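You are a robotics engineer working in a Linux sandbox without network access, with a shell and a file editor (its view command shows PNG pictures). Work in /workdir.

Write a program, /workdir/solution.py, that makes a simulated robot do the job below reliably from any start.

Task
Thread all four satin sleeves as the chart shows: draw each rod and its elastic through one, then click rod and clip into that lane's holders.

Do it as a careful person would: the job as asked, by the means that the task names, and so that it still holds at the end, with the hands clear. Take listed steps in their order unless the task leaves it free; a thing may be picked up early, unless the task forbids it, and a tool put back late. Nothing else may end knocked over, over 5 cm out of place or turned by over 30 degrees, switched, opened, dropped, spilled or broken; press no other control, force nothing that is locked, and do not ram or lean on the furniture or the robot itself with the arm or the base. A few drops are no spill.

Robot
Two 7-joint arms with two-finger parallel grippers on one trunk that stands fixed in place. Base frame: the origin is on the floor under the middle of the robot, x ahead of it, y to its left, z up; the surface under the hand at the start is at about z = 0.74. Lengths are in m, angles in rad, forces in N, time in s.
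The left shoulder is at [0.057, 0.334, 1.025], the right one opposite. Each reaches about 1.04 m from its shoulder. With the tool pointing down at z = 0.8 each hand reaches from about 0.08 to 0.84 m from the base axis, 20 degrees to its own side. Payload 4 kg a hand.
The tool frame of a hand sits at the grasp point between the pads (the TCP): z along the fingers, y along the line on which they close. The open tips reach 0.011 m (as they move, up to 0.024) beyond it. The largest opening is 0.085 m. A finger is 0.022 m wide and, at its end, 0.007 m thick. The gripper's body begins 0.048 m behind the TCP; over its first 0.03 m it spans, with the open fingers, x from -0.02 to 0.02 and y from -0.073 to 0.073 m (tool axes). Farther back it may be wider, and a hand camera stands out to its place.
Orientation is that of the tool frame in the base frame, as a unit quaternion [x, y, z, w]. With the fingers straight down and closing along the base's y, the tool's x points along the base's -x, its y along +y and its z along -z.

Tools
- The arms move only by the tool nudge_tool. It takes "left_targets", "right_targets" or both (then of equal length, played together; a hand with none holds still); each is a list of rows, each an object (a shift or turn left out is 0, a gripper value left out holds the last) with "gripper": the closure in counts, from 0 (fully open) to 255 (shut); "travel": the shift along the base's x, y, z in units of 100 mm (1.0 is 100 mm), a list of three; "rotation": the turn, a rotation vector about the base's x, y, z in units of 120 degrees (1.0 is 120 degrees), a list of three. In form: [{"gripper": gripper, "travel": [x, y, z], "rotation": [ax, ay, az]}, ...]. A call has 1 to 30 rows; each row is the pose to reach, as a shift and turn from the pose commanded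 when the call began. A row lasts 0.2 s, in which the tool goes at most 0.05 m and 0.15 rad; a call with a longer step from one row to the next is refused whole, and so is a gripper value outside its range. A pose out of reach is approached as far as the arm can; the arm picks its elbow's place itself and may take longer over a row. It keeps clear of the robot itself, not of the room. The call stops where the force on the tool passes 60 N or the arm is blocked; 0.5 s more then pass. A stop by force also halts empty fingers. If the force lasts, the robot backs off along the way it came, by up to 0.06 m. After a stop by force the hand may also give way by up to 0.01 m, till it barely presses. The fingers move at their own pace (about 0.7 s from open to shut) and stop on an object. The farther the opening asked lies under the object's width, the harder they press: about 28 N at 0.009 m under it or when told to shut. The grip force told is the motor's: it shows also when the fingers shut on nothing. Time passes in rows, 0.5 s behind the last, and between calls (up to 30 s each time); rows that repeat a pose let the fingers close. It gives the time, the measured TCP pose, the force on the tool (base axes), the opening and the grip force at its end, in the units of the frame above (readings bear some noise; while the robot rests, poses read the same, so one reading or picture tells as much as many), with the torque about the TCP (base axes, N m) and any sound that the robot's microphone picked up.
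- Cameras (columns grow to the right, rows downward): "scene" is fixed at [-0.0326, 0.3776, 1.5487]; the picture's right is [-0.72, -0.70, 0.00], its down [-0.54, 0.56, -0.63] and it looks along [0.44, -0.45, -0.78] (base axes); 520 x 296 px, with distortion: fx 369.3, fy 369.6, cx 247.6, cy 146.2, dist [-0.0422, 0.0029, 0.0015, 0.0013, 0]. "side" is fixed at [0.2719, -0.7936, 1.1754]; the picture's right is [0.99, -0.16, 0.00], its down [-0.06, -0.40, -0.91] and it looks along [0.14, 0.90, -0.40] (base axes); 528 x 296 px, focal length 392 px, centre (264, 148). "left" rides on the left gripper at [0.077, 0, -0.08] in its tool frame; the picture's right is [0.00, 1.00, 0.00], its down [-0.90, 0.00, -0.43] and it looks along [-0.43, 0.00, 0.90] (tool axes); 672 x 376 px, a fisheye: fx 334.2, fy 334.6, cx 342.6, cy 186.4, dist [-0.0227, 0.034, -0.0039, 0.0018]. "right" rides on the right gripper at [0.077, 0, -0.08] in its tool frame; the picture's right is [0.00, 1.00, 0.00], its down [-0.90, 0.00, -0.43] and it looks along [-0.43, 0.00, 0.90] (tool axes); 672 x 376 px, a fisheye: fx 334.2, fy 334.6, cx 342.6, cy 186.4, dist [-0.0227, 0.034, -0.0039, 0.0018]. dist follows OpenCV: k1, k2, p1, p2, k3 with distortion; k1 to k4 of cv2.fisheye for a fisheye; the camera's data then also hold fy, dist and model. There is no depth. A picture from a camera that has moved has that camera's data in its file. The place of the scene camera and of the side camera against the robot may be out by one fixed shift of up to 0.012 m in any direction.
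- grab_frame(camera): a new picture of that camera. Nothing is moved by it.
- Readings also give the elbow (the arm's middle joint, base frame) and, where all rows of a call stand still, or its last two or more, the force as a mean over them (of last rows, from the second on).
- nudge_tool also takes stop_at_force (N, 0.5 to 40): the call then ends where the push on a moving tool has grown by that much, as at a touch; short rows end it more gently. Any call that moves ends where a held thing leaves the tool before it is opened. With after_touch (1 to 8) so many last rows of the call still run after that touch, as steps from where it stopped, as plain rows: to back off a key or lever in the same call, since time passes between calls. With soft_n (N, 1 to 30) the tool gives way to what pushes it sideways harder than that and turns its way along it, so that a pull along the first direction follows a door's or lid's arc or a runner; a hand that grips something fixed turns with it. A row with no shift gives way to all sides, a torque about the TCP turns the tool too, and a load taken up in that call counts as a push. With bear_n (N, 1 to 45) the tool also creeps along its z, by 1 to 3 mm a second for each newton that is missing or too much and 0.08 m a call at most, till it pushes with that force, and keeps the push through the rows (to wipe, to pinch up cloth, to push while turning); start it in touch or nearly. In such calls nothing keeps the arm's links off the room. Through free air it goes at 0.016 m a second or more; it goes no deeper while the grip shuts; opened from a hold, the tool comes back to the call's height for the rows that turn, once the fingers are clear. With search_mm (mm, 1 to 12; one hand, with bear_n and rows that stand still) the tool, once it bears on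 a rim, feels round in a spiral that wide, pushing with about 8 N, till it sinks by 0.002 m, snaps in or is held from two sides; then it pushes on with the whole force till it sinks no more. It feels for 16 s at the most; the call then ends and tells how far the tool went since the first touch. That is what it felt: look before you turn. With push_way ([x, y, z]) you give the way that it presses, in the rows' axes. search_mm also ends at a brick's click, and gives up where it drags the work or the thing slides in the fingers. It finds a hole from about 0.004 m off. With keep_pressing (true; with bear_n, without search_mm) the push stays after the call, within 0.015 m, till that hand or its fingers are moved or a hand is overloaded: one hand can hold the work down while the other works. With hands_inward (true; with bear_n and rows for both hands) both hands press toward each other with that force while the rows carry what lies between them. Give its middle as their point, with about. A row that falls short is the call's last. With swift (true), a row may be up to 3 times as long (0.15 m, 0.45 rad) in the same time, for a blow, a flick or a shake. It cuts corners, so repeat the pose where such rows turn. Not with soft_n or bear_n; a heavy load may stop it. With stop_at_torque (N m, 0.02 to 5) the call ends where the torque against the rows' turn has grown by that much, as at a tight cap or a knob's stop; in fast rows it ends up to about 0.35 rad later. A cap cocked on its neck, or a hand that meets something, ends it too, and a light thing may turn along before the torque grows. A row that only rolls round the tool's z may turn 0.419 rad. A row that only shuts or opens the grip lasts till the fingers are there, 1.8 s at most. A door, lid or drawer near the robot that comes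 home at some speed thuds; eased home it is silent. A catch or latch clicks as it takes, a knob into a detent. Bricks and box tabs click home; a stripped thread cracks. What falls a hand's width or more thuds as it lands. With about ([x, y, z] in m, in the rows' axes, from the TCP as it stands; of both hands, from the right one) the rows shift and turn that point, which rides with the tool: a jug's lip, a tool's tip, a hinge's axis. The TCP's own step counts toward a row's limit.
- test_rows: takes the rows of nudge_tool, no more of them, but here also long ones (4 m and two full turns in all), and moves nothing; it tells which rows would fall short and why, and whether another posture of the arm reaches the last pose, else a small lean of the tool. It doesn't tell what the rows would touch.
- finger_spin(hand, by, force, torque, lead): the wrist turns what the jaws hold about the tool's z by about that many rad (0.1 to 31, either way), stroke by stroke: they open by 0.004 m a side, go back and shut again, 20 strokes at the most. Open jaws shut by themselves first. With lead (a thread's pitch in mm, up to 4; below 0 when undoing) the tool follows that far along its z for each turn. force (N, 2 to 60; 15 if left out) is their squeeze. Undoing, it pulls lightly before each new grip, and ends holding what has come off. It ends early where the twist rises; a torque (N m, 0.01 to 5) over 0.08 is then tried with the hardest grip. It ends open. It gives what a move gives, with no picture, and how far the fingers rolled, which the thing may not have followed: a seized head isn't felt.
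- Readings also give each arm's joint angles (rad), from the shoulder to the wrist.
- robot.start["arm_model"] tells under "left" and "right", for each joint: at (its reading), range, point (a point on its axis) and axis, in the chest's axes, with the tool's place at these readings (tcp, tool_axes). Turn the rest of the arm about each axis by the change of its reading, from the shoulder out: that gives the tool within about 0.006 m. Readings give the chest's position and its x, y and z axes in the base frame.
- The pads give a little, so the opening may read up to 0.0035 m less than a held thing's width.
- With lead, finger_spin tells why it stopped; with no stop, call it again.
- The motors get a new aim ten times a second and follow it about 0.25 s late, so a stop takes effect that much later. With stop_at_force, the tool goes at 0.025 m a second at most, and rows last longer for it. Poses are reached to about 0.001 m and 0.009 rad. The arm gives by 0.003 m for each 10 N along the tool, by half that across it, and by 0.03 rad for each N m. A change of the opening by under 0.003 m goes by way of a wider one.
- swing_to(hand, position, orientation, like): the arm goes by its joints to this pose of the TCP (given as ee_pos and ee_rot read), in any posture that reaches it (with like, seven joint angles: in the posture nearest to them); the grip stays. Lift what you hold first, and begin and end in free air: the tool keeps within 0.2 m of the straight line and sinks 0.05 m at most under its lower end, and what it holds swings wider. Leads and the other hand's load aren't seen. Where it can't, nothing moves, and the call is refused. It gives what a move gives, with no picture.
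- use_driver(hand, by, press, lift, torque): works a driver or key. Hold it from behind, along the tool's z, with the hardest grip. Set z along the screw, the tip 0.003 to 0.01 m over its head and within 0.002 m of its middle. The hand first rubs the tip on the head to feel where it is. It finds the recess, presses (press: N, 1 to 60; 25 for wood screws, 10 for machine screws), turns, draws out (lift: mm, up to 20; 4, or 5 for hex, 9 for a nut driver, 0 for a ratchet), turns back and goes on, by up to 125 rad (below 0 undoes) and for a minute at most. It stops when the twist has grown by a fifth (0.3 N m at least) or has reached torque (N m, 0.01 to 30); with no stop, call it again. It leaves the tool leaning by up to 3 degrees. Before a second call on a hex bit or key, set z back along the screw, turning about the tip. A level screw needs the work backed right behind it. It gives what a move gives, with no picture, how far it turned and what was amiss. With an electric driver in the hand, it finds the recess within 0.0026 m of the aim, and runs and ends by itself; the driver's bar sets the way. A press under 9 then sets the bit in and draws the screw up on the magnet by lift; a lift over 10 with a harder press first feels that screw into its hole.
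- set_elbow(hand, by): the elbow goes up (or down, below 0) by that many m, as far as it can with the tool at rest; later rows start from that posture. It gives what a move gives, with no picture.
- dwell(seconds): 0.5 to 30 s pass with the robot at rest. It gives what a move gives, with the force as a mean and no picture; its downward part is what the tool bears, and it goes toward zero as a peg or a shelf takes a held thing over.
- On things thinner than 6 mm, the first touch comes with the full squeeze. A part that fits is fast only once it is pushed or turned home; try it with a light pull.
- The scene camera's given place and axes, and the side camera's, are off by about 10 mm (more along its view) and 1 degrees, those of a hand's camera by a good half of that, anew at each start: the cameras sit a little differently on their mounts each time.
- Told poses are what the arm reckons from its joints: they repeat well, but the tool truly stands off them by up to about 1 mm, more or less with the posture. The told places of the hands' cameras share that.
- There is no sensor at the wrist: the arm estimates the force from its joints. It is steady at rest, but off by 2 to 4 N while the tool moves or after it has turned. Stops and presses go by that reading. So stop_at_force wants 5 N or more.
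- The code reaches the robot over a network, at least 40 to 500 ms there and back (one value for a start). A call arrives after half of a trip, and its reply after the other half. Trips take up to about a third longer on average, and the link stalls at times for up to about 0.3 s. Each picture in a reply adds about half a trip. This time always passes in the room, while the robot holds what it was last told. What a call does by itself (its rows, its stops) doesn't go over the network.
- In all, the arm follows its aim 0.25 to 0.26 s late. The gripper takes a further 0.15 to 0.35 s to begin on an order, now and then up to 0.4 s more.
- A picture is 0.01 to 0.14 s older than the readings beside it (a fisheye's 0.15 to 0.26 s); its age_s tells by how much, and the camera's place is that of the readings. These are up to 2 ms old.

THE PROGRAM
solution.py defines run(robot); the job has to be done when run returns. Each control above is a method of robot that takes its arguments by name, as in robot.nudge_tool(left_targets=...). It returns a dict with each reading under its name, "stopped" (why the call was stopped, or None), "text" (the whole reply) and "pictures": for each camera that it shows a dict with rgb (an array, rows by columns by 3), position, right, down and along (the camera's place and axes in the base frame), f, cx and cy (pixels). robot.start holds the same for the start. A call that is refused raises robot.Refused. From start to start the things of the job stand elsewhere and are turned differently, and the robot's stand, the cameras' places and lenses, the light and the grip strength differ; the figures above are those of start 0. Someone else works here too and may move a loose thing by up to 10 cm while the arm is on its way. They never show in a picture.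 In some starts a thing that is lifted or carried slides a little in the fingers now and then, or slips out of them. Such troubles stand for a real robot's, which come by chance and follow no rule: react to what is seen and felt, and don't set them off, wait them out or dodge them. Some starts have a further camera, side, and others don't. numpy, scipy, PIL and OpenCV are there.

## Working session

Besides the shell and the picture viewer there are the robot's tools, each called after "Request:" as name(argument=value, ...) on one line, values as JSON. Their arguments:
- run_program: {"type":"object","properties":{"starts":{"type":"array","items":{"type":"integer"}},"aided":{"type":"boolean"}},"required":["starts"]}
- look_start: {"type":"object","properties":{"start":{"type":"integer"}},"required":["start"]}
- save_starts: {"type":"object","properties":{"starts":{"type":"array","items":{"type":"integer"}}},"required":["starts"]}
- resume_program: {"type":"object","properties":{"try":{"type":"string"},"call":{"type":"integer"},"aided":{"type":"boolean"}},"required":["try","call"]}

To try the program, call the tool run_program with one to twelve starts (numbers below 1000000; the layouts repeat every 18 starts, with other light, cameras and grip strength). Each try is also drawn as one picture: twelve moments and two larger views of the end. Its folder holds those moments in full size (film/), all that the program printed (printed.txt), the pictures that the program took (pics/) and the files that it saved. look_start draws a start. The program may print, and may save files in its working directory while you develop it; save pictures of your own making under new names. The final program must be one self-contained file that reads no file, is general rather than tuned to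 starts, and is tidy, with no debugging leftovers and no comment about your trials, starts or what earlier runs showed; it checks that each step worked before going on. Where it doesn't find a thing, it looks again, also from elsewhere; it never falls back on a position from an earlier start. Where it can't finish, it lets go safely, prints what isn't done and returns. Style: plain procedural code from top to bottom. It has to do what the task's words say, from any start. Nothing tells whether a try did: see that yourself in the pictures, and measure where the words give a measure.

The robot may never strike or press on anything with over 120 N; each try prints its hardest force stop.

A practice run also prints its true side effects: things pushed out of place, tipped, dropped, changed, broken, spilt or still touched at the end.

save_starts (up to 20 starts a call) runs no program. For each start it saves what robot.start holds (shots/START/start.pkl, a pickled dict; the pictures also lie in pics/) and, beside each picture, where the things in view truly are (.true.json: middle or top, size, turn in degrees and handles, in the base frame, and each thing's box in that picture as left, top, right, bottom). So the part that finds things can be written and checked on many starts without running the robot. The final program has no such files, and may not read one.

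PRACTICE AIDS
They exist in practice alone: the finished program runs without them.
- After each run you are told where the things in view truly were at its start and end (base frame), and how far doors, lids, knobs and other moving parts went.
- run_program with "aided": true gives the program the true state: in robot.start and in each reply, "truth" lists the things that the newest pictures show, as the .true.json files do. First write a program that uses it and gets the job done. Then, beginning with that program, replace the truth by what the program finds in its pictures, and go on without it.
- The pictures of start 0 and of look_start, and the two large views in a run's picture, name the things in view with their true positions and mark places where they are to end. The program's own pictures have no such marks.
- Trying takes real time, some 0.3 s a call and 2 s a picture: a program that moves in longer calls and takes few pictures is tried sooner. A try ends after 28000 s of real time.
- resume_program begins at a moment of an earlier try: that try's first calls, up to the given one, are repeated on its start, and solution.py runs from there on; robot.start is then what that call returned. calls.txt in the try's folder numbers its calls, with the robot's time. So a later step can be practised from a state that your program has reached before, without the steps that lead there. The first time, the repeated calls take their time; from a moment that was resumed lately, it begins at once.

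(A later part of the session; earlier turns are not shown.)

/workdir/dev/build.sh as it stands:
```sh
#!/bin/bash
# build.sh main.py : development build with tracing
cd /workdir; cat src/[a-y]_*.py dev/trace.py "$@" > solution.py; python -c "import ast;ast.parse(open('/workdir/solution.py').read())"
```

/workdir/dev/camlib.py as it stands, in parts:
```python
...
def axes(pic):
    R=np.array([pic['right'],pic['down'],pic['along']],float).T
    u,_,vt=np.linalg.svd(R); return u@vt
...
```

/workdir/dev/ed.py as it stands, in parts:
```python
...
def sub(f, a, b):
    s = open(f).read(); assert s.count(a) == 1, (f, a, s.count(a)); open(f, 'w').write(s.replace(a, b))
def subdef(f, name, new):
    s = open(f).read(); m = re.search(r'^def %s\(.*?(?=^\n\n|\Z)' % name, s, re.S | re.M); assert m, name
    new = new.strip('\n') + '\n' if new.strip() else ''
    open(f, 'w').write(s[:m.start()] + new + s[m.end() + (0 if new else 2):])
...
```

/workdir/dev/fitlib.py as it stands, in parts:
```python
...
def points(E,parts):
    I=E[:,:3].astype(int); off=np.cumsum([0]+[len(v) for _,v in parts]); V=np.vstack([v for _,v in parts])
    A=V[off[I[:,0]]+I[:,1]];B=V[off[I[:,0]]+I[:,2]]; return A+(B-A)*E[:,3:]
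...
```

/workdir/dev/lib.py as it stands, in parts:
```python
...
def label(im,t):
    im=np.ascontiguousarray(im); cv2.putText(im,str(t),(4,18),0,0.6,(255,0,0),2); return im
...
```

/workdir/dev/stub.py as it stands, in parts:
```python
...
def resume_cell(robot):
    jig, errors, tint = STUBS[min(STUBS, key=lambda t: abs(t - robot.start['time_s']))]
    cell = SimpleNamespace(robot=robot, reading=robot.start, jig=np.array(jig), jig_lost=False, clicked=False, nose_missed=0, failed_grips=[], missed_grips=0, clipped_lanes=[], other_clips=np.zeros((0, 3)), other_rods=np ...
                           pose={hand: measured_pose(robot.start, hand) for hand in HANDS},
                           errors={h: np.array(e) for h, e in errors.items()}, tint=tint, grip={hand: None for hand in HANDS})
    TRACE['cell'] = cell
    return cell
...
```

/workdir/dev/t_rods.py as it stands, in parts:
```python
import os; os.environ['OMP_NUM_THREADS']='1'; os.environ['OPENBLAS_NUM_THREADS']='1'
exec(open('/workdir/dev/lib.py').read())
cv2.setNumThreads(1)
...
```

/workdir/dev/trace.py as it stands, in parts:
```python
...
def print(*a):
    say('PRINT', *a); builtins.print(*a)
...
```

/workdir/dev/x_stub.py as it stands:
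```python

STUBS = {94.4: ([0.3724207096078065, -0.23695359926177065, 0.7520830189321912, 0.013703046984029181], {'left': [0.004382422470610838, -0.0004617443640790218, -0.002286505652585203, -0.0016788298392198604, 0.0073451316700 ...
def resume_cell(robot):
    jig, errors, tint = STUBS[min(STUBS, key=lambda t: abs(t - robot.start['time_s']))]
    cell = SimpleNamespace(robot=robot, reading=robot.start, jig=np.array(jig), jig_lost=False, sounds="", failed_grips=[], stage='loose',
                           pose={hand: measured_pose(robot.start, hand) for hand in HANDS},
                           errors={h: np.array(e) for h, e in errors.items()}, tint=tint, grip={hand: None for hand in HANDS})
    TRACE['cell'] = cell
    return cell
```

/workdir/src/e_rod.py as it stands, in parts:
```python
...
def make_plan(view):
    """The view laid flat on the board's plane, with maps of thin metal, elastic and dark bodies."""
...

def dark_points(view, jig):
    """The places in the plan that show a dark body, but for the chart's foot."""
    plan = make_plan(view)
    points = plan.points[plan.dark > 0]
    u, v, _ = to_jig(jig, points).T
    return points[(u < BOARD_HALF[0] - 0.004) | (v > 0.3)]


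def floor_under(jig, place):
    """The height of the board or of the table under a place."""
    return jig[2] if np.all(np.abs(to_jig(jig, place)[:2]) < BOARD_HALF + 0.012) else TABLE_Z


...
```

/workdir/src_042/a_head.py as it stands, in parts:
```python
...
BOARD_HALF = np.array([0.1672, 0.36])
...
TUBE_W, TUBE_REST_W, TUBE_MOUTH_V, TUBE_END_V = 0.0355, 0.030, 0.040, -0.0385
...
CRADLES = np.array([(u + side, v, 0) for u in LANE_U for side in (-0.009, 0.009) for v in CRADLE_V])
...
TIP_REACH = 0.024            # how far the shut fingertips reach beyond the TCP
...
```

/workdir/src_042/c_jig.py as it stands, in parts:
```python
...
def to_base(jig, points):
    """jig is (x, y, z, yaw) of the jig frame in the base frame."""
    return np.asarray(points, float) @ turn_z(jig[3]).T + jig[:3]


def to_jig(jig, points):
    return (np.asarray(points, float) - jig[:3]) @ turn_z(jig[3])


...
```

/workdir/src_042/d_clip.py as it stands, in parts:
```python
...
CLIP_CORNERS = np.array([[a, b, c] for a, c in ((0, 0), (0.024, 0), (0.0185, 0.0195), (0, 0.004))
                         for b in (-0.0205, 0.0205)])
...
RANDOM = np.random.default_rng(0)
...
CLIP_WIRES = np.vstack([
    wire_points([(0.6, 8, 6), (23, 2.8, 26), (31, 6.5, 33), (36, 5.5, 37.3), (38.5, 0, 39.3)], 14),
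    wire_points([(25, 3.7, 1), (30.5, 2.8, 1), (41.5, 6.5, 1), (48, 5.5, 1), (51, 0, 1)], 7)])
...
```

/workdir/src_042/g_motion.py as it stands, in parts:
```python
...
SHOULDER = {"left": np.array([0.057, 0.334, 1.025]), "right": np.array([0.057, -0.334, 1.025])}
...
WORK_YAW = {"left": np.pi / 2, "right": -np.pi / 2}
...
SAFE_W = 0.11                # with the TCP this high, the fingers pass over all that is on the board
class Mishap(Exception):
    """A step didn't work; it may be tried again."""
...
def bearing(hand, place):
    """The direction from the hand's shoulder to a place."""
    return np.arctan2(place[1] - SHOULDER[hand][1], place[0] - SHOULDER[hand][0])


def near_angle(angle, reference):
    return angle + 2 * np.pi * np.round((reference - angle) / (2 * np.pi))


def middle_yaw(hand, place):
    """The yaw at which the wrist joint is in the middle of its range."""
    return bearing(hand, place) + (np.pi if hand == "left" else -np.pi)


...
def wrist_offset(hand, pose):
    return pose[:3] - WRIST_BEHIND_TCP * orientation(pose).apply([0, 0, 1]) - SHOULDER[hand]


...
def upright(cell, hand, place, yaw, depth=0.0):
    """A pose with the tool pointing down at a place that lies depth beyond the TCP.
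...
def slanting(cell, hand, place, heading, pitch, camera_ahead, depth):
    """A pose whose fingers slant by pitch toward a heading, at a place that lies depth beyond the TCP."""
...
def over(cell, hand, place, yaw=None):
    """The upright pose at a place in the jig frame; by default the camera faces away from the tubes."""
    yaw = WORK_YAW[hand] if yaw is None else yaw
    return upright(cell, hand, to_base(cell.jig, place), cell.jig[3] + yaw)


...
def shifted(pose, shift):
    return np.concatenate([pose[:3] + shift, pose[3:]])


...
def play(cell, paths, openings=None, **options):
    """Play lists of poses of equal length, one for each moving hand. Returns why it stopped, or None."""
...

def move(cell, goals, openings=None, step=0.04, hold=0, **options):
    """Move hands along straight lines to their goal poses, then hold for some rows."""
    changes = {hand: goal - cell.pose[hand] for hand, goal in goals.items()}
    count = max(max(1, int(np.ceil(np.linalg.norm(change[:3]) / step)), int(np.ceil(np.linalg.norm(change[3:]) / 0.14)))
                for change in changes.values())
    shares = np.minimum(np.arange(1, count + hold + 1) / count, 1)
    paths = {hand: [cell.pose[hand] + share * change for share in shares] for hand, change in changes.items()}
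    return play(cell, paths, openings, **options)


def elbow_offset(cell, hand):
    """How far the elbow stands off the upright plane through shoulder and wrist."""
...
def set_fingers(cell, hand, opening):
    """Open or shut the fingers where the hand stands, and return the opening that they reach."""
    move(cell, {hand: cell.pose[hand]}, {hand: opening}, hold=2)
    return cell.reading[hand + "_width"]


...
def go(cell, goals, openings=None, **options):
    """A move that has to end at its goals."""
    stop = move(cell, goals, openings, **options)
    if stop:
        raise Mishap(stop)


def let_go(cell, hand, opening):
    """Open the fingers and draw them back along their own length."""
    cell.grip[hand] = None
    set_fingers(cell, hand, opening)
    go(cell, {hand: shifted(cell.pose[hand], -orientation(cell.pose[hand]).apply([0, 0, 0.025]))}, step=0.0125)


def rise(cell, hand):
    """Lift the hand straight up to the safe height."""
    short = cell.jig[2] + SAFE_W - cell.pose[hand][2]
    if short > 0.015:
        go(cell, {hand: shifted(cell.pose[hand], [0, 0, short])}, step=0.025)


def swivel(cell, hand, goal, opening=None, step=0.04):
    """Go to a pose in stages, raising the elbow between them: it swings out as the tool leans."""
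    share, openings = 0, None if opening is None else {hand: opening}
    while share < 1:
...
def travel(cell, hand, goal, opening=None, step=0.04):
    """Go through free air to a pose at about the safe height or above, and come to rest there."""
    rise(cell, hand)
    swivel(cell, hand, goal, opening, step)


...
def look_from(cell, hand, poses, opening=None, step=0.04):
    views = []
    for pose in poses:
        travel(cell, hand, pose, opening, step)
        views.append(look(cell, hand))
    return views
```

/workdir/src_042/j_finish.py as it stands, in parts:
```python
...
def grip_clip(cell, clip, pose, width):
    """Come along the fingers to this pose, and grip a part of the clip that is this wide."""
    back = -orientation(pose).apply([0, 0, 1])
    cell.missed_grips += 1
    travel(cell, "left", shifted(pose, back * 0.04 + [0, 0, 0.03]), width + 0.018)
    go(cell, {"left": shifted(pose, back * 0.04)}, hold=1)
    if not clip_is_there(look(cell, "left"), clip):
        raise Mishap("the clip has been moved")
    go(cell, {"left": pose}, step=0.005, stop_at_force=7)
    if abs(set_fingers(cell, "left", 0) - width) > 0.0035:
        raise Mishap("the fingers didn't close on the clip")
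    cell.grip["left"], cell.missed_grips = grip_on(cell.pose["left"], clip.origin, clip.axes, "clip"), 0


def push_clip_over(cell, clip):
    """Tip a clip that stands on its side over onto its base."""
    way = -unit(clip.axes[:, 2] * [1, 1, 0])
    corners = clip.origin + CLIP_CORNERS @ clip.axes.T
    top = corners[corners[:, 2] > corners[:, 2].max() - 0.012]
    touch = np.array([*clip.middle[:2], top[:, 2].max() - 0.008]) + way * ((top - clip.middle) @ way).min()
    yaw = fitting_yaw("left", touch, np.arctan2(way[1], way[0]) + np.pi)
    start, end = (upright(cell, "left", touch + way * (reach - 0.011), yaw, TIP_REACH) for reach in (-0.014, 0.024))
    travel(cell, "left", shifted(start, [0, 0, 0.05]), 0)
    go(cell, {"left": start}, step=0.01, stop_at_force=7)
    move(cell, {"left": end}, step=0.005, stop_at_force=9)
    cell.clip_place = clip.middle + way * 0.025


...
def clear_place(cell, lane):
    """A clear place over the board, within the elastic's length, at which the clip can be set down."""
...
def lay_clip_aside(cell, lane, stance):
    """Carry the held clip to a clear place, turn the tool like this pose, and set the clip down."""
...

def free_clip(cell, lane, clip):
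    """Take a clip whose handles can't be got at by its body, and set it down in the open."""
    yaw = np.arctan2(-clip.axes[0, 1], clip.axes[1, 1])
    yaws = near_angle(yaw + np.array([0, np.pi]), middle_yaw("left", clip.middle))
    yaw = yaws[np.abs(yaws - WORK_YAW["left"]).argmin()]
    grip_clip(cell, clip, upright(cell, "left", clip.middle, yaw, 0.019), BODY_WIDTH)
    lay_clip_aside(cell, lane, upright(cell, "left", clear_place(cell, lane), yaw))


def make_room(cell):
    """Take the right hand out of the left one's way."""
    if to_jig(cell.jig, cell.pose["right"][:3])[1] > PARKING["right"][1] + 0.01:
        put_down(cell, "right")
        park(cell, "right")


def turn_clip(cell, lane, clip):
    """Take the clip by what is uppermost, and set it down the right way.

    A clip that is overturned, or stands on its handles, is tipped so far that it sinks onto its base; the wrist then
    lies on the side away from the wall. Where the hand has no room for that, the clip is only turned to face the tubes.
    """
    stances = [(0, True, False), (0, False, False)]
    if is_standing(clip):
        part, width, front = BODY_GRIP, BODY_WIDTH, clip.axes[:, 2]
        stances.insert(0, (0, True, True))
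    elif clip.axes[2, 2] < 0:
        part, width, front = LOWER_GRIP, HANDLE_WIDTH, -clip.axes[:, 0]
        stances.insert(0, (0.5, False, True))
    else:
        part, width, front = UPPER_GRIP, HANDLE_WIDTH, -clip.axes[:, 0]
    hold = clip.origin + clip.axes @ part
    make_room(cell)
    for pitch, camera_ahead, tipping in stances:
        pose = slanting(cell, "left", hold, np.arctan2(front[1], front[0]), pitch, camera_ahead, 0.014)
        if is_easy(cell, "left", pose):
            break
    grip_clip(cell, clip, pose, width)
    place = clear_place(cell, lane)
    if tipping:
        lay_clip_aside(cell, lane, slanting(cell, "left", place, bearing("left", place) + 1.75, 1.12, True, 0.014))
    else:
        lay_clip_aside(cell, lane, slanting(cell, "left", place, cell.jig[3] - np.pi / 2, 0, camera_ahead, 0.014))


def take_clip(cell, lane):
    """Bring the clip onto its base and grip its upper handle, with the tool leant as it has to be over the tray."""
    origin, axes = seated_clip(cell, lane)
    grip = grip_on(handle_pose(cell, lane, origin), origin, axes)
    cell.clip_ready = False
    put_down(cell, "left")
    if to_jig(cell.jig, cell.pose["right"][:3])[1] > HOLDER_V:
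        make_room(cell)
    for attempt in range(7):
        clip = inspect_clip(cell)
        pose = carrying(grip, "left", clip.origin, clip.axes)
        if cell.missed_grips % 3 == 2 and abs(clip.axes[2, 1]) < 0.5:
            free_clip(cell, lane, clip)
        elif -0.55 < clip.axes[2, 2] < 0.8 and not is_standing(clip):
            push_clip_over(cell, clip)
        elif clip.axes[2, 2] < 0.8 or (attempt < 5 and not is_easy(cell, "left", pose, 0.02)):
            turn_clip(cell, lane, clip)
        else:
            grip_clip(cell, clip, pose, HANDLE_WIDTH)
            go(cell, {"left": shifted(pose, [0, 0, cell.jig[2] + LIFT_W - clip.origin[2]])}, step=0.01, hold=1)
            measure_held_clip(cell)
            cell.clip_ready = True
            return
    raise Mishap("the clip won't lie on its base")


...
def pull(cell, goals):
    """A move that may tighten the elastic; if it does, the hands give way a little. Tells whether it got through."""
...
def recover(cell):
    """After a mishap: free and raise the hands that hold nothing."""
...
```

```bash
cd /workdir; cat dev/ed.py | head -30; python - <<'E'
import sys; sys.path.insert(0,'/workdir/dev')
from ed import *
subdef(G,'move','''def move(cell, goals, openings=None, step=0.04, hold=0, **options):
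    """Move hands along straight lines to their goal poses, then hold for some rows."""
    changes = {hand: goal - cell.pose[hand] for hand, goal in goals.items()}
    lean = max(np.hypot(*pose[4:]) for hand, goal in goals.items() for pose in (goal, cell.pose[hand]))
    rows = [(np.linalg.norm(change[:3]) / step, np.linalg.norm(change[3:]) * (1 + lean / 4) / 0.145)
            for change in changes.values()]
    count = max(1, int(np.ceil(np.max(rows))))
    shares = np.minimum(np.arange(1, count + hold + 1) / count, 1)
    paths = {hand: [cell.pose[hand] + share * change for share in shares] for hand, change in changes.items()}
    return play(cell, paths, openings, **options)
''')
subdef(G,'rise','''def rise(cell, hand):
    """Lift the hand straight up to the safe height. Where the arm can't do that, the tool is righted on the way."""
    short = cell.jig[2] + SAFE_W - cell.pose[hand][2]
    goal = shifted(cell.pose[hand], [0, 0, short])
    stop = move(cell, {hand: goal}, step=0.025) if short > 0.015 else None
    if stop == "out of reach":
        stop = move(cell, {hand: upright(cell, hand, goal[:3], goal[3])}, step=0.025)
    if stop:
        raise Mishap(stop)
''')
sub(E,'''def dark_points(view, jig):''','''def find_elastic(view, jig, clip):
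    """A place near the clip at which its elastic lies in the open, and the elastic's direction there."""
    plan = make_plan(view)
    gaps = np.linalg.norm((plan.points - clip.origin)[..., :2], axis=2)
    pieces, count = ndimage.label((plan.maps[..., 1] > 0.5) & (gaps < 0.09))
    if not count:
        raise Mishap("the clip's elastic isn't to be seen")
    own = pieces == pieces.flat[np.where(pieces > 0, gaps, np.inf).argmin()]
    points, (u, v, _) = plan.points[own], to_jig(jig, plan.points[own]).T
    obstacles = np.vstack([to_base(jig, CRADLES), clip.origin + np.vstack([CLIP_CORNERS, CLIP_WIRES]) @ clip.axes.T])
    room = np.min([cKDTree(obstacles[:, :2]).query(points[:, :2])[0], BOARD_HALF[0] - u, v - TUBE_MOUTH_V], 0)
    place = points[np.argmax(np.minimum(room, 0.03) - 0.1 * gaps[own] + RANDOM.normal(size=len(room)) * 0.001)]
    near = points[np.linalg.norm(points - place, axis=1) < 0.012]
    return near.mean(0), np.linalg.svd(near - near.mean(0), full_matrices=False)[2][0]


def dark_points(view, jig):''')
subdef(J,'free_clip','''def free_clip(cell, lane, clip):
    """Lift a clip that can't be got at by its elastic, and lay it down in the open."""
    cell.missed_grips += 1
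    u, v, _ = to_jig(cell.jig, clip.origin)
    view, = look_from(cell, "left", [over(cell, "left", (np.clip(u, -0.15, 0.13), v + 0.02, SAFE_W))], 0.085)
    place, way = find_elastic(view, cell.jig, clip)
    place[2] = floor_under(cell.jig, place)
    yaws = near_angle(np.arctan2(way[1], way[0]) + np.array([0, np.pi]), middle_yaw("left", place))
    yaw = yaws[np.abs(yaws - WORK_YAW["left"]).argmin()]
    pose = upright(cell, "left", place, yaw, TIP_REACH)
    travel(cell, "left", shifted(pose, [0, 0, 0.07]), 0.022)
    move(cell, {"left": pose}, step=0.005, stop_at_force=7)
    if not 0.0005 < set_fingers(cell, "left", 0) < 0.006:
        raise Mishap("the fingers didn't close on the elastic")
    hang = np.linalg.norm(place - clip.origin)
    u, v, _ = to_jig(cell.jig, clear_place(cell, lane))
    stations = (*to_jig(cell.jig, place)[:2], hang + 0.09), (u, v, hang + 0.09), (u, v, hang + 0.05), (u, v - hang, 0.05)
    all(pull(cell, {"left": over(cell, "left", station, yaw - cell.jig[3])}) for station in stations)
    cell.clip_place = cell.pose["left"][:3] + [0, hang, 0]
    let_go(cell, "left", 0.03)
    cell.missed_grips = 0
''')
sub(J,'''    travel(cell, "left", shifted(start, [0, 0, 0.05]), 0)
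    go(cell, {"left": start}, step=0.01, stop_at_force=7)
''','''    cell.missed_grips += 1
    travel(cell, "left", shifted(start, [0, 0, 0.05]), 0)
    go(cell, {"left": start}, step=0.01, stop_at_force=7)
''')
sub(J,'''        if cell.missed_grips % 3 == 2 and abs(clip.axes[2, 1]) < 0.5:''','''        if cell.missed_grips >= 2 and cell.missed_grips % 3:''')
sub(J,'''def turn_clip(cell, lane, clip):''','''def tipped(cell, place):
    """A pose with the left fingers almost level at a place, and the wrist off both the wall and the other arm."""
    for turn in (1.75, 1.95, 2.15, 2.35):
        pose = slanting(cell, "left", place, bearing("left", place) + turn, 1.12, True, 0.014)
        if np.linalg.norm(SHOULDER["left"] + wrist_offset("left", pose) - SHOULDER["right"]) > 0.22:
            break
    return pose


def turn_clip(cell, lane, clip):''')
sub(J,'''    A clip that is overturned, or stands on its handles, is tipped so far that it sinks onto its base; the wrist then
    lies on the side away from the wall. Where the hand has no room for that, the clip is only turned to face the tubes.
''','''    A clip that is overturned, or stands on its handles, is tipped so far that it sinks onto its base. Where the hand
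    has no room for that, the clip is only turned to face the tubes.
''')
sub(J,'''lay_clip_aside(cell, lane, slanting(cell, "left", place, bearing("left", place) + 1.75, 1.12, True, 0.014))''','''lay_clip_aside(cell, lane, tipped(cell, place))''')
E
grep -n 'ndimage' src/*.py | head; 
cat > dev/x_free.py <<'E'

def run(robot):
    cell = resume_cell(robot)
    lane, place = CASES[min(CASES, key=lambda t: abs(t - robot.start['time_s']))]
    cell.stage, cell.rod_drawn, cell.nose_missed, cell.clip_ready = 'fed', True, False, False
    cell.clip_place, cell.missed_grips = to_base(cell.jig, np.array(place) / 1000), 2
    for _ in range(5):
        try:
            take_clip(cell, lane); print('taken'); break
        except Mishap as m:
            print(m); recover(cell)
E
grep -v '^   \. view' runs/041_start1/log.txt | grep -m1 -B12 '^> free_clip' | cut -c1-120;  grep -v '^   \. view' runs/041_start3/log.txt | grep -m1 -B12 '^> free_clip' | cut -c1-120; grep -v '^   \. view' runs/038_start7/log.txt | grep -m1 -B12 '^> free_clip' | cut -c1-120
```

```text
import re
def sub(f, a, b):
    s = open(f).read(); assert s.count(a) == 1, (f, a, s.count(a)); open(f, 'w').write(s.replace(a, b))
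def subdef(f, name, new):
    s = open(f).read(); m = re.search(r'^def %s\(.*?(?=^\n\n|\Z)' % name, s, re.S | re.M); assert m, name
    new = new.strip('\n') + '\n' if new.strip() else ''
    open(f, 'w').write(s[:m.start()] + new + s[m.end() + (0 if new else 2):])
A, B, C, D, E, F, G, H, I, J = ('/workdir/src/' + n + '.py' for n in 'a_head b_camera c_jig d_clip e_rod f_eye g_motion h_survey i_feed j_finish'.split())
src/a_head.py:12:from scipy import ndimage
src/e_rod.py:222:    pieces, count = ndimage.label((plan.maps[..., 1] > 0.5) & (gaps < 0.09))
   . 833.8 l [-33.0, 35.6, 79.7] [142.0, 7.0, -1.0] F [1.1, 0.7, 2.0] w 0.0307 e 0.15 stopped in row 6 (left hand): the 
PRINT yellow lane: stopped in row 6 (left hand): the force on the tool changed by as much as was asked; the commanded po
> recover
   . 835.6 l [-33.0, 35.5, 79.7] [142.0, 7.0, -1.0] F [1.0, 0.9, -0.2] w 0.0367 e 0.15  
   . 836.8 l [-32.7, 35.6, 110.2] [142.0, 7.0, -1.0] F [0.8, 1.0, -0.9] w 0.0367 e 0.16  
> take_clip 1
   . 839.2 l [-55.4, 41.1, 110.1] [90.0, 0.0, 0.0] F [-0.5, 1.0, -1.6] w 0.0852 e 0.22  
   . 841.1 l [24.4, 41.3, 109.4] [90.0, 0.0, 0.0] F [-0.8, 0.9, 0.4] w 0.0852 e 0.21  
  = fit_clip clip [-4.7, 24.1, 2.3] yaw -38 tilt 9 sc 0.37 0.94 err [-1.9, -0.2, 0.6] true -38.0 7
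   . 844.0 l [-0.3, 83.2, 110.6] [84.0, 0.0, 0.0] F [-0.4, 0.0, 0.2] w 0.0852 e 0.24  
   . 846.7 l [-16.5, 90.6, 110.1] [40.0, 0.0, 0.0] F [-1.2, 1.6, -0.5] w 0.0852 e 0.28  
  = fit_clip clip [-4.8, 24.2, 2.0] yaw -38 tilt 7 sc 0.44 0.95 err [-2.4, 0.3, -0.4] true -38.0 7
> free_clip 1
> recover
   . 197.2 l [157.2, 233.4, 45.2] [80.0, 0.0, -26.0] F [0.9, 0.5, -0.2] w 0.0199 e 0.29  
   . 198.8 l [157.4, 234.3, 109.7] [80.0, 0.0, -26.0] F [0.8, 0.2, -1.3] w 0.0199 e 0.32  
> take_clip 3
   . 200.7 l [139.6, 230.5, 109.8] [84.0, 0.0, -14.0] F [1.3, 0.0, -0.7] w 0.0851 e 0.35  
   . 202.1 l [121.8, 227.5, 109.4] [89.0, 0.0, -1.0] F [2.0, 0.8, -0.1] w 0.0851 e 0.36  
   . 203.3 l [120.0, 227.0, 110.0] [90.0, 0.0, 0.0] F [2.2, 0.6, -0.9] w 0.0851 e 0.36  
   . 205.0 l [150.4, 227.1, 110.1] [90.0, 0.0, -6.0] F [1.8, 0.7, -0.2] w 0.0851 e 0.36  
  = fit_clip clip [151.1, 191.2, 2.8] yaw -78 tilt 135 sc 0.60 0.57 err [-0.1, 1.5, 1.2] true -78.0 135
   . 207.8 l [149.9, 253.4, 109.7] [91.0, 0.0, -6.0] F [0.9, -0.3, -1.3] w 0.0851 e 0.37  
   . 210.7 l [150.2, 251.0, 109.2] [36.0, 0.0, 0.0] F [1.6, -1.9, -0.7] w 0.0851 e 0.41  
  = fit_clip clip [151.1, 191.5, 3.2] yaw -78 tilt 135 sc 0.66 0.62 err [-0.1, 1.7, 1.5] true -78.0 135
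> free_clip 3
   . 493.9 l [112.5, 138.0, 57.8] [97.0, 2.0, -8.0] F [-0.1, 0.2, 1.6] w 0.03 e 0.31 stopped in row 9 (left hand): the f
PRINT white lane: stopped in row 9 (left hand): the force on the tool changed by as much as was asked; the commanded pos
> recover
   . 495.9 l [112.4, 138.0, 57.9] [97.0, 2.0, -8.0] F [-0.2, 0.5, 0.4] w 0.036 e 0.31  
   . 497.4 l [112.3, 138.6, 110.0] [97.0, 2.0, -8.0] F [-1.3, -0.6, -1.3] w 0.036 e 0.33  
> take_clip 3
   . 499.5 l [79.0, 129.7, 110.6] [89.0, 0.0, 0.0] F [0.6, 0.9, 0.1] w 0.0852 e 0.34  
   . 501.7 l [150.4, 130.1, 109.4] [89.0, 0.0, -6.0] F [-1.0, 0.5, -1.2] w 0.0852 e 0.33  
  = fit_clip clip [120.5, 106.0, -1.1] yaw -82 tilt 1 sc 0.50 0.93 err [0.9, 1.8, -0.0] true -83.0 0
   . 504.9 l [100.1, 84.4, 109.8] [89.0, 0.0, 0.0] F [-0.6, -0.1, -0.4] w 0.0852 e 0.31  
   . 507.4 l [108.8, 191.4, 110.1] [89.0, 0.0, 0.0] F [0.5, 1.1, -0.5] w 0.0852 e 0.38  
  = fit_clip clip [120.6, 105.8, -0.6] yaw -83 tilt 1 sc 0.51 0.93 err [0.9, 1.7, 0.3] true -83.0 0
> free_clip 3
```

```bash
cd /workdir; grep ' 836.8 s' runs/041_start1/calls.txt; grep ' 198.8 s' runs/041_start3/calls.txt; grep ' 497.4 s' runs/038_start7/calls.txt; sed -n 112,127p runs/042_start9/log.txt | cut -c1-100
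```

```text
480 836.8 s nudge_tool
116 198.8 s nudge_tool
274 497.4 s nudge_tool
> FAULT lclip [120.0, 167.1, 129.5]
   . 130.1 l [121.7, 199.5, 181.6] [90.0, 0.0, -3.0] F [-0.8, 0.3, -0.6] w 0.0428 e 0.43  
PRINT white lane: injected slip
> recover
   . 131.5 l [121.7, 199.5, 181.6] [90.0, 0.0, -3.0] F [-0.9, 0.1, -0.7] w 0.049 e 0.43  
   . 132.3 l [121.7, 199.5, 181.6] [90.0, 0.0, -3.0] F [-0.8, 0.1, -0.6] w 0.049 e 0.43  
> take_clip 3
   . 133.4 r [101.0, -151.1, 46.3] [-90.0, -0.0, 0.0] F [0.3, -0.7, 1.0] w 0.0047 e -0.23 stopped in
   . 135.0 r [101.0, -151.1, 46.2] [-90.0, -0.0, 0.0] F [0.1, -0.6, 0.6] w 0.0202 e -0.23  
   . 136.0 r [101.5, -151.1, 71.6] [-90.0, -0.0, 0.0] F [1.4, -1.2, -1.1] w 0.0202 e -0.23  
   . 137.1 r [100.6, -151.0, 109.8] [-90.0, -0.0, 0.0] F [0.3, -0.9, -1.3] w 0.0202 e -0.23  
   . 138.9 r [0.0, -290.1, 150.3] [-90.0, 0.0, 0.0] F [0.7, -0.4, 0.0] w 0.085 e -0.27  
   . 140.3 l [79.8, 177.2, 110.4] [90.0, 0.0, 0.0] F [-0.9, 1.5, -2.9] w 0.085 e 0.4  
   . view 23 left
   . 141.6 l [150.2, 177.7, 110.5] [90.0, 0.0, -6.0] F [-0.4, 0.5, -4.0] w 0.085 e 0.4  
   . view 24 left
```

```bash
cd /workdir; python dev/stub.py runs/042_start9:90 runs/041_start1:480 runs/041_start3:116 runs/038_start7:274 > dev/x_stub.py; echo "CASES = {138.9: (3, (160, 170, 10)), 836.8: (1, (-10, 30, 10)), 198.8: (3, (150, 200, 10)), 497.4: (3, (120, 115, 10))}" >> dev/x_stub.py; dev/build.sh dev/x_stub.py dev/x_free.py
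```

```text
(no output)
```

Request:
resume_program(try="042_start9", call=90, aided=true)

```text
start 9: the program ran to its end; ended at 315 s after 123 calls; force stops 0; side effects: cord clip is still touched; picture: runs/043_start9/film.png
truly, at the start (base frame, m): elastic cord middle [0.265, 0.122, 0.755]; stop clip middle [0.258, 0.19, 0.771], turned -90.0 degrees; jig rod middle [0.252, 0.005, 0.766], turned -90.0 degrees; elastic cord middle [0.328, 0.157, 0.754]; stop clip middle [0.316, 0.279, 0.759], turned -93.0 degrees; jig rod middle [0.328, 0.005, 0.766], turned -90.0 degrees; elastic cord middle [0.438, 0.133, 0.755]; stop clip middle [0.512, 0.21, 0.771], turned -118.0 degrees; jig rod middle [0.404, 0.005, 0.766], turned -90.0 degrees; elastic cord middle [0.452, 0.167, 0.754]; stop clip middle [0.431, 0.267, 0.759], turned -158.0 degrees; jig rod middle [0.48, 0.005, 0.766], turned -90.0 degrees; threading chart middle [0.597, -0.13, 0.886], turned -90.0 degrees; threading jig middle [0.379, -0.13, 0.773], turned -90.0 degrees
truly, at the end (base frame, m): elastic cord middle [0.265, 0.122, 0.755]; stop clip middle [0.258, 0.19, 0.771], turned -90.0 degrees; jig rod middle [0.252, 0.005, 0.766], turned -90.0 degrees; elastic cord middle [0.328, 0.157, 0.754]; stop clip middle [0.316, 0.279, 0.759], turned -93.0 degrees; jig rod middle [0.328, 0.005, 0.766], turned -90.0 degrees; elastic cord middle [0.438, 0.132, 0.755]; stop clip middle [0.512, 0.21, 0.771], turned -118.0 degrees; jig rod middle [0.404, 0.005, 0.766], turned -90.0 degrees; elastic cord middle [0.456, -0.047, 0.774]; stop clip middle [0.47, 0.026, 0.818], turned -112.0 degrees; jig rod middle [0.479, -0.205, 0.773], turned -91.0 degrees; threading jig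 middle [0.379, -0.13, 0.773], turned -90.0 degrees; threading chart middle [0.602, -0.13, 0.886], turned -90.0 degrees
the fingers didn't close on the elastic
stopped in row 4 (left hand): the force on the tool changed by as much as was asked; the commanded pose now lies on the row's line, as far along as the tool got
the fingers didn't close on the elastic
the fingers didn't close on the clip
taken
```

Request:
resume_program(try="041_start3", call=116, aided=true)

```text
start 3: the program ran to its end; ended at 356 s after 88 calls; force stops 0; side effects: cord clip is still touched; picture: runs/044_start3/film.png
truly, at the start (base frame, m): elastic cord middle [0.321, 0.145, 0.755]; stop clip middle [0.342, 0.259, 0.765], turned -83.0 degrees; jig rod middle [0.302, 0.005, 0.766], turned -90.0 degrees; elastic cord middle [0.391, 0.122, 0.755]; stop clip middle [0.384, 0.191, 0.771], turned -90.0 degrees; jig rod middle [0.378, 0.005, 0.766], turned -90.0 degrees; elastic cord middle [0.42, 0.178, 0.758]; stop clip middle [0.411, 0.253, 0.765], turned -179.0 degrees; jig rod middle [0.454, 0.005, 0.766], turned -90.0 degrees; elastic cord middle [0.523, 0.136, 0.755]; stop clip middle [0.498, 0.215, 0.772], turned -135.0 degrees; jig rod middle [0.53, 0.005, 0.766], turned -90.0 degrees; threading chart middle [0.647, -0.13, 0.886], turned -90.0 degrees; threading jig middle [0.43, -0.13, 0.773], turned -90.0 degrees
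truly, at the end (base frame, m): elastic cord middle [0.324, 0.109, 0.755]; stop clip middle [0.35, 0.216, 0.759], turned -95.0 degrees; jig rod middle [0.305, -0.035, 0.767], turned -92.0 degrees; elastic cord middle [0.389, 0.078, 0.755]; stop clip middle [0.386, 0.145, 0.771], turned -94.0 degrees; jig rod middle [0.381, -0.039, 0.766], turned -92.0 degrees; elastic cord middle [0.422, 0.141, 0.753]; stop clip middle [0.415, 0.254, 0.759], turned -163.0 degrees; jig rod middle [0.457, -0.045, 0.766], turned -92.0 degrees; elastic cord middle [0.549, -0.059, 0.77]; stop clip middle [0.51, -0.006, 0.814], turned -41.0 degrees; jig rod middle [0.526, -0.208, 0.782], turned -92.0 degrees; threading jig middle [0.428, -0.175, 0.773], turned -92.0 degrees; threading chart middle [0.65, -0.13, 0.886], turned -91.0 degrees
taken
```

Request:
resume_program(try="038_start7", call=274, aided=true)

```text
start 7: the program ran to its end; ended at 728 s after 120 calls; force stops 0; side effects: none; picture: runs/045_start7/film.png
truly, at the start (base frame, m): elastic cord middle [0.252, 0.124, 0.754]; stop clip middle [0.241, 0.245, 0.759], turned -101.0 degrees; jig rod middle [0.247, -0.024, 0.766], turned -91.0 degrees; elastic cord middle [0.359, 0.132, 0.753]; stop clip middle [0.404, 0.207, 0.77], turned 101.0 degrees; jig rod middle [0.323, -0.025, 0.766], turned -91.0 degrees; elastic cord middle [0.458, 0.076, 0.755]; stop clip middle [0.572, 0.099, 0.764], turned -150.0 degrees; jig rod middle [0.399, -0.026, 0.766], turned -91.0 degrees; elastic cord middle [0.521, 0.144, 0.752]; stop clip middle [0.51, 0.205, 0.77], turned 38.0 degrees; jig rod middle [0.475, -0.027, 0.766], turned -91.0 degrees; threading chart middle [0.597, -0.18, 0.886], turned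 -90.0 degrees; threading jig middle [0.373, -0.161, 0.773], turned -91.0 degrees
truly, at the end (base frame, m): elastic cord middle [0.252, 0.124, 0.754]; stop clip middle [0.241, 0.245, 0.759], turned -101.0 degrees; jig rod middle [0.247, -0.024, 0.766], turned -91.0 degrees; elastic cord middle [0.355, 0.134, 0.753]; stop clip middle [0.387, 0.206, 0.768], turned 89.0 degrees; jig rod middle [0.323, -0.025, 0.766], turned -91.0 degrees; elastic cord middle [0.468, -0.087, 0.771]; stop clip middle [0.434, -0.034, 0.772], turned -106.0 degrees; jig rod middle [0.408, -0.106, 0.76], turned -159.0 degrees; elastic cord middle [0.461, -0.103, 0.783]; stop clip middle [0.466, -0.037, 0.766], turned -113.0 degrees; jig rod middle [0.472, -0.269, 0.77], turned -90.0 degrees; threading jig middle [0.373, -0.161, 0.773], turned -91.0 degrees; threading chart middle [0.597, -0.18, 0.886], turned -90.0 degrees
the fingers didn't close on the elastic
stopped in row 8 (left hand): the force on the tool changed by as much as was asked; the commanded pose now lies on the row's line, as far along as the tool got
stopped in row 8 (left hand): the force on the tool changed by as much as was asked; the commanded pose now lies on the row's line, as far along as the tool got
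stopped in row 8 (left hand): the force on the tool changed by as much as was asked; the commanded pose now lies on the row's line, as far along as the tool got
stopped in row 1 (left hand): the held thing left the tool; the commanded pose is now the measured one
```

Request:
resume_program(try="041_start1", call=480, aided=true)

```text
start 1: the program ran to its end; ended at 969 s after 83 calls; force stops 0; side effects: none; picture: runs/046_start1/film.png
truly, at the start (base frame, m): elastic cord middle [0.406, 0.179, 0.755]; stop clip middle [0.399, 0.248, 0.771], turned -90.0 degrees; jig rod middle [0.392, 0.063, 0.766], turned -90.0 degrees; elastic cord middle [0.474, 0.198, 0.755]; stop clip middle [0.467, 0.311, 0.765], turned -117.0 degrees; jig rod middle [0.468, 0.062, 0.766], turned -90.0 degrees; elastic cord middle [0.611, 0.172, 0.755]; stop clip middle [0.724, 0.178, 0.759], turned 166.0 degrees; jig rod middle [0.544, 0.062, 0.766], turned -90.0 degrees; elastic cord middle [0.596, 0.205, 0.755]; stop clip middle [0.613, 0.318, 0.763], turned -130.0 degrees; jig rod middle [0.62, 0.061, 0.766], turned -90.0 degrees; threading jig middle [0.518, -0.073, 0.773], turned -90.0 degrees; threading chart middle [0.747, -0.08, 0.886], turned -90.0 degrees
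truly, at the end (base frame, m): elastic cord middle [0.481, -0.076, 0.771]; stop clip middle [0.494, -0.036, 0.775], turned -37.0 degrees; jig rod middle [0.466, -0.248, 0.772], turned -92.0 degrees; elastic cord middle [0.477, 0.158, 0.754]; stop clip middle [0.491, 0.191, 0.774], turned -37.0 degrees; jig rod middle [0.488, 0.06, 0.758], turned -89.0 degrees; elastic cord middle [0.554, -0.077, 0.772]; stop clip middle [0.582, 0.017, 0.778], turned -91.0 degrees; jig rod middle [0.542, -0.248, 0.771], turned -90.0 degrees; elastic cord middle [0.628, -0.078, 0.771]; stop clip middle [0.657, 0.016, 0.778], turned -90.0 degrees; jig rod middle [0.618, -0.249, 0.771], turned -90.0 degrees; threading jig middle [0.518, -0.073, 0.773], turned -90.0 degrees; threading chart middle [0.747, -0.08, 0.886], turned -90.0 degrees
the fingers didn't close on the elastic
stopped in row 5 (left hand): the force on the tool changed by as much as was asked; the commanded pose now lies on the row's line, as far along as the tool got
the fingers didn't close on the elastic
the fingers didn't close on the elastic
stopped in row 5 (left hand): the force on the tool changed by as much as was asked; the commanded pose now lies on the row's line, as far along as the tool got
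```

```bash
cd /workdir; for r in 043_start9 045_start7 046_start1; do echo "== $r"; grep -v '^   \. view' runs/$r/log.txt | grep -A9 '^> free_clip' | cut -c1-130 | head -44; done
```

```text
== 043_start9
> free_clip 3
   . 152.9 l [129.9, 179.9, 110.1] [90.0, 0.0, 0.0] F [-1.5, 1.6, -2.9] w 0.085 e 0.29  
   . 154.9 l [130.8, 146.4, 94.9] [70.0, 0.0, -13.0] F [1.4, -0.1, -3.0] w 0.0227 e 0.27  
   . 155.9 l [130.6, 144.4, 93.4] [68.0, 0.0, -14.0] F [0.5, 0.7, -2.9] w 0.0227 e 0.27  
   . 159.7 l [130.2, 144.1, 28.0] [68.0, 0.0, -14.0] F [-0.3, 0.1, 0.9] w 0.0227 e 0.25 stopped in row 15 (left hand): the force o
   . 161.3 l [130.2, 144.1, 28.0] [68.0, 0.0, -14.0] F [-0.1, 0.4, 0.0] w 0.0 e 0.25  
PRINT the fingers didn't close on the elastic
> recover
   . 162.9 l [130.2, 144.0, 28.0] [68.0, 0.0, -14.0] F [-0.2, 0.4, 0.3] w 0.0202 e 0.25  
   . 164.5 l [130.6, 144.4, 110.3] [68.0, 0.0, -14.0] F [0.7, -0.2, -0.1] w 0.0202 e 0.28  
--
> free_clip 3
   . 199.6 l [132.1, 178.8, 110.4] [90.0, 0.0, 0.0] F [-2.3, 1.2, 1.3] w 0.085 e 0.3  
   . 201.6 l [132.9, 146.6, 95.4] [68.0, 0.0, -13.0] F [-0.4, -0.6, 0.4] w 0.0223 e 0.28  
   . 202.7 l [133.1, 143.9, 94.2] [66.0, 0.0, -14.0] F [-0.9, -0.3, -0.2] w 0.0223 e 0.28  
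   . 206.5 l [133.3, 143.6, 28.2] [66.0, 0.0, -14.0] F [-0.8, 0.9, 1.9] w 0.0227 e 0.25 stopped in row 15 (left hand): the force o
   . 208.3 l [133.3, 143.5, 28.2] [66.0, 0.0, -14.0] F [-0.2, 0.5, 0.6] w 0.0 e 0.25  
PRINT the fingers didn't close on the elastic
> recover
   . 210.2 l [133.4, 143.5, 29.6] [66.0, 0.0, -14.0] F [0.1, -0.2, 3.2] w 0.0202 e 0.25  
   . 211.8 l [133.1, 144.4, 109.9] [66.0, 0.0, -14.0] F [0.5, -0.1, -2.7] w 0.0202 e 0.28  
--
> free_clip 3
   . 225.4 l [130.7, 180.2, 109.8] [90.0, 0.0, 0.0] F [0.1, 0.9, -0.4] w 0.0853 e 0.3  
   . 228.1 l [132.5, 149.2, 93.3] [42.0, 0.0, -6.0] F [1.8, 1.0, 0.2] w 0.0216 e 0.3  
   . 231.7 l [132.3, 149.1, 25.9] [42.0, 0.0, -6.0] F [-1.9, 0.1, 5.2] w 0.022 e 0.28  
   . 233.6 l [132.3, 149.3, 25.4] [42.0, 0.0, -6.0] F [-1.7, 0.2, 3.9] w 0.0014 e 0.28  
  = clear_place [0.4735, 0.0044, 0.822]
   . 239.4 l [134.6, 148.9, 132.7] [42.0, 0.0, 0.0] F [-0.5, -1.3, -1.4] w 0.0011 e 0.32  
   . 242.0 l [94.9, 135.0, 132.9] [42.0, 0.0, 0.0] F [0.1, 2.4, 0.5] w 0.0011 e 0.31  
   . 244.3 l [95.3, 135.4, 93.3] [42.0, 0.0, 0.0] F [0.8, -2.6, 0.5] w 0.0011 e 0.3  
   . 247.7 l [95.3, 91.9, 49.7] [42.0, 0.0, 0.0] F [0.3, 3.0, 0.3] w 0.0011 e 0.27  
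== 045_start7
> free_clip 3
   . 513.2 l [120.6, 125.7, 109.9] [89.0, 0.0, 0.0] F [0.6, 0.4, 0.2] w 0.0852 e 0.34  
   . 516.9 l [116.7, 59.4, 93.4] [148.0, 0.0, -7.0] F [-1.7, -1.0, 0.4] w 0.022 e 0.26  
   . 519.5 l [117.5, 59.2, 65.1] [148.0, -0.0, -7.0] F [0.7, 2.8, 1.0] w 0.022 e 0.25 stopped in row 8 (left hand): the force on t
   . 521.7 l [116.7, 59.2, 65.1] [148.0, -0.0, -7.0] F [1.7, 0.9, -1.0] w 0.0 e 0.25  
PRINT the fingers didn't close on the elastic
> recover
   . 523.7 l [116.7, 59.2, 65.1] [148.0, -0.0, -7.0] F [1.7, 1.5, -1.1] w 0.02 e 0.25  
   . 525.2 l [116.7, 59.5, 110.2] [148.0, -0.0, -7.0] F [0.8, 0.4, -1.3] w 0.02 e 0.27  
   . 527.2 r [101.3, -216.4, 50.2] [-91.0, -2.0, 0.0] F [0.1, -0.8, 0.3] w 0.02 e -0.3  
--
> free_clip 3
   . 571.2 l [121.0, 125.4, 109.5] [89.0, 0.0, 0.0] F [0.4, -0.7, 1.1] w 0.0848 e 0.34  
   . 574.4 l [113.4, 60.3, 93.5] [129.0, 0.0, 0.0] F [-0.3, 0.0, -0.7] w 0.0224 e 0.28  
   . 578.1 l [113.7, 61.9, 34.2] [129.0, 0.0, -0.0] F [-0.5, 2.3, 1.9] w 0.0224 e 0.26 stopped in row 14 (left hand): the force on
   . 580.2 l [114.1, 60.8, 34.4] [129.0, 0.0, -0.0] F [0.6, -0.7, 0.8] w 0.0028 e 0.26  
  = clear_place [0.4699, -0.0259, 0.8222]
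   . 586.5 l [115.1, 59.1, 135.3] [129.0, 0.0, 0.0] F [1.3, 0.7, 0.2] w 0.0032 e 0.28  
   . 590.9 l [95.6, 133.8, 135.9] [129.0, 0.0, 0.0] F [0.4, 0.7, -1.2] w 0.0032 e 0.33  
   . 593.6 l [95.6, 133.5, 95.4] [129.0, 0.0, 0.0] F [0.5, -0.6, 0.7] w 0.0032 e 0.32  
   . 597.3 l [95.1, 88.5, 50.3] [129.0, 0.0, 0.0] F [0.1, 1.5, -0.4] w 0.0032 e 0.29  
--
> free_clip 3
   . 665.4 l [111.9, 121.2, 109.5] [89.0, 0.0, 0.0] F [0.0, 0.2, -0.5] w 0.0852 e 0.34  
   . 668.6 l [130.9, 71.6, 93.6] [46.0, 0.0, -8.0] F [1.3, -1.6, -1.6] w 0.022 e 0.32  
   . 672.5 l [132.8, 72.3, 34.4] [46.0, -0.0, -8.0] F [-0.7, -1.1, 1.7] w 0.0216 e 0.3 stopped in row 14 (left hand): the force on
   . 674.5 l [131.3, 71.7, 34.2] [46.0, -0.0, -8.0] F [-2.3, 0.0, 0.5] w 0.002 e 0.3  
  = clear_place [0.4699, -0.0259, 0.8222]
   . 679.5 l [133.7, 70.7, 127.4] [46.0, 0.0, 0.0] F [0.9, 0.6, -0.8] w 0.002 e 0.33  
   . 683.8 l [93.5, 134.4, 126.9] [46.0, 0.0, 0.0] F [0.9, -4.0, 0.0] w 0.002 e 0.38  
   . 686.8 l [93.2, 134.4, 86.0] [46.0, 0.0, 0.0] F [-1.2, 2.0, 0.5] w 0.002 e 0.37  
   . 689.3 l [95.4, 115.1, 72.8] [46.0, -0.0, -0.0] F [-0.6, 0.6, 0.7] w 0.002 e 0.35 stopped in row 8 (left hand): the force on t
== 046_start1
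> free_clip 1
   . 851.5 l [-5.3, 44.0, 109.4] [90.0, 0.0, 0.0] F [-1.4, 1.1, -1.1] w 0.0852 e 0.22  
   . 854.3 l [2.9, 26.3, 93.3] [68.0, 0.0, 0.0] F [-1.3, 1.5, -0.9] w 0.0221 e 0.21  
   . 856.4 l [3.4, 26.5, 76.0] [69.0, -0.0, -0.0] F [-0.4, -1.8, 1.5] w 0.0221 e 0.21 stopped in row 6 (left hand): the force on t
   . 858.2 l [3.4, 26.5, 76.0] [69.0, -0.0, -0.0] F [1.3, -1.3, 0.9] w 0.0 e 0.21  
PRINT the fingers didn't close on the elastic
> recover
   . 860.0 l [3.4, 26.5, 76.2] [69.0, -0.0, -0.0] F [1.3, -1.3, 1.5] w 0.0199 e 0.21  
   . 861.2 l [3.1, 27.1, 110.3] [69.0, -0.0, -0.0] F [0.3, -0.7, -2.1] w 0.0199 e 0.22  
   . 863.0 r [-50.7, -236.7, 50.4] [-90.0, -0.0, 0.0] F [-1.3, -0.8, -0.8] w 0.0199 e -0.31  
--
> free_clip 1
   . 904.2 l [-5.5, 43.5, 109.6] [90.0, 0.0, 0.0] F [0.0, -0.1, 0.9] w 0.0848 e 0.22  
   . 907.3 l [2.0, 25.7, 93.6] [39.0, 0.0, 0.0] F [-1.0, -0.4, 1.0] w 0.0223 e 0.23  
   . 909.4 l [1.9, 25.6, 76.2] [39.0, -0.0, -0.0] F [0.0, -0.4, 0.1] w 0.0223 e 0.23 stopped in row 6 (left hand): the force on th
   . 911.2 l [1.9, 25.6, 76.1] [39.0, -0.0, -0.0] F [1.6, 0.0, -0.7] w 0.0 e 0.23  
PRINT the fingers didn't close on the elastic
> recover
   . 913.0 l [1.9, 25.6, 76.1] [39.0, -0.0, -0.0] F [1.7, 0.1, -0.9] w 0.0199 e 0.23  
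   . 914.2 l [1.6, 25.7, 110.1] [39.0, -0.0, -0.0] F [0.3, 0.8, -1.0] w 0.0199 e 0.24  
   . 916.0 r [-50.9, -237.0, 109.6] [-90.0, -0.0, 0.0] F [-0.1, -0.1, 0.3] w 0.0319 e -0.31  
--
> free_clip 1
   . 931.7 l [-4.9, 44.5, 109.2] [90.0, 0.0, 0.0] F [0.7, 0.4, -0.2] w 0.0852 e 0.22  
   . 934.3 l [4.0, 26.8, 93.6] [57.0, 0.0, 0.0] F [0.6, -0.3, 0.1] w 0.0223 e 0.22  
   . 936.4 l [3.4, 26.6, 76.9] [57.0, 0.0, -0.0] F [1.2, 1.6, 0.8] w 0.0223 e 0.22 stopped in row 6 (left hand): the force on the 
   . 938.4 l [3.5, 26.6, 76.9] [57.0, 0.0, -0.0] F [1.2, 0.8, -0.7] w 0.0 e 0.22  
PRINT the fingers didn't close on the elastic
> recover
   . 940.4 l [3.4, 26.6, 76.9] [57.0, 0.0, -0.0] F [1.4, 0.7, -0.7] w 0.0199 e 0.22  
   . 941.6 l [3.5, 27.3, 110.1] [57.0, 0.0, -0.0] F [0.8, 0.5, -0.9] w 0.0199 e 0.23  
   . 943.2 r [-50.9, -237.0, 109.6] [-90.0, -0.0, 0.0] F [0.3, -1.4, 0.4] w 0.0379 e -0.31  
```

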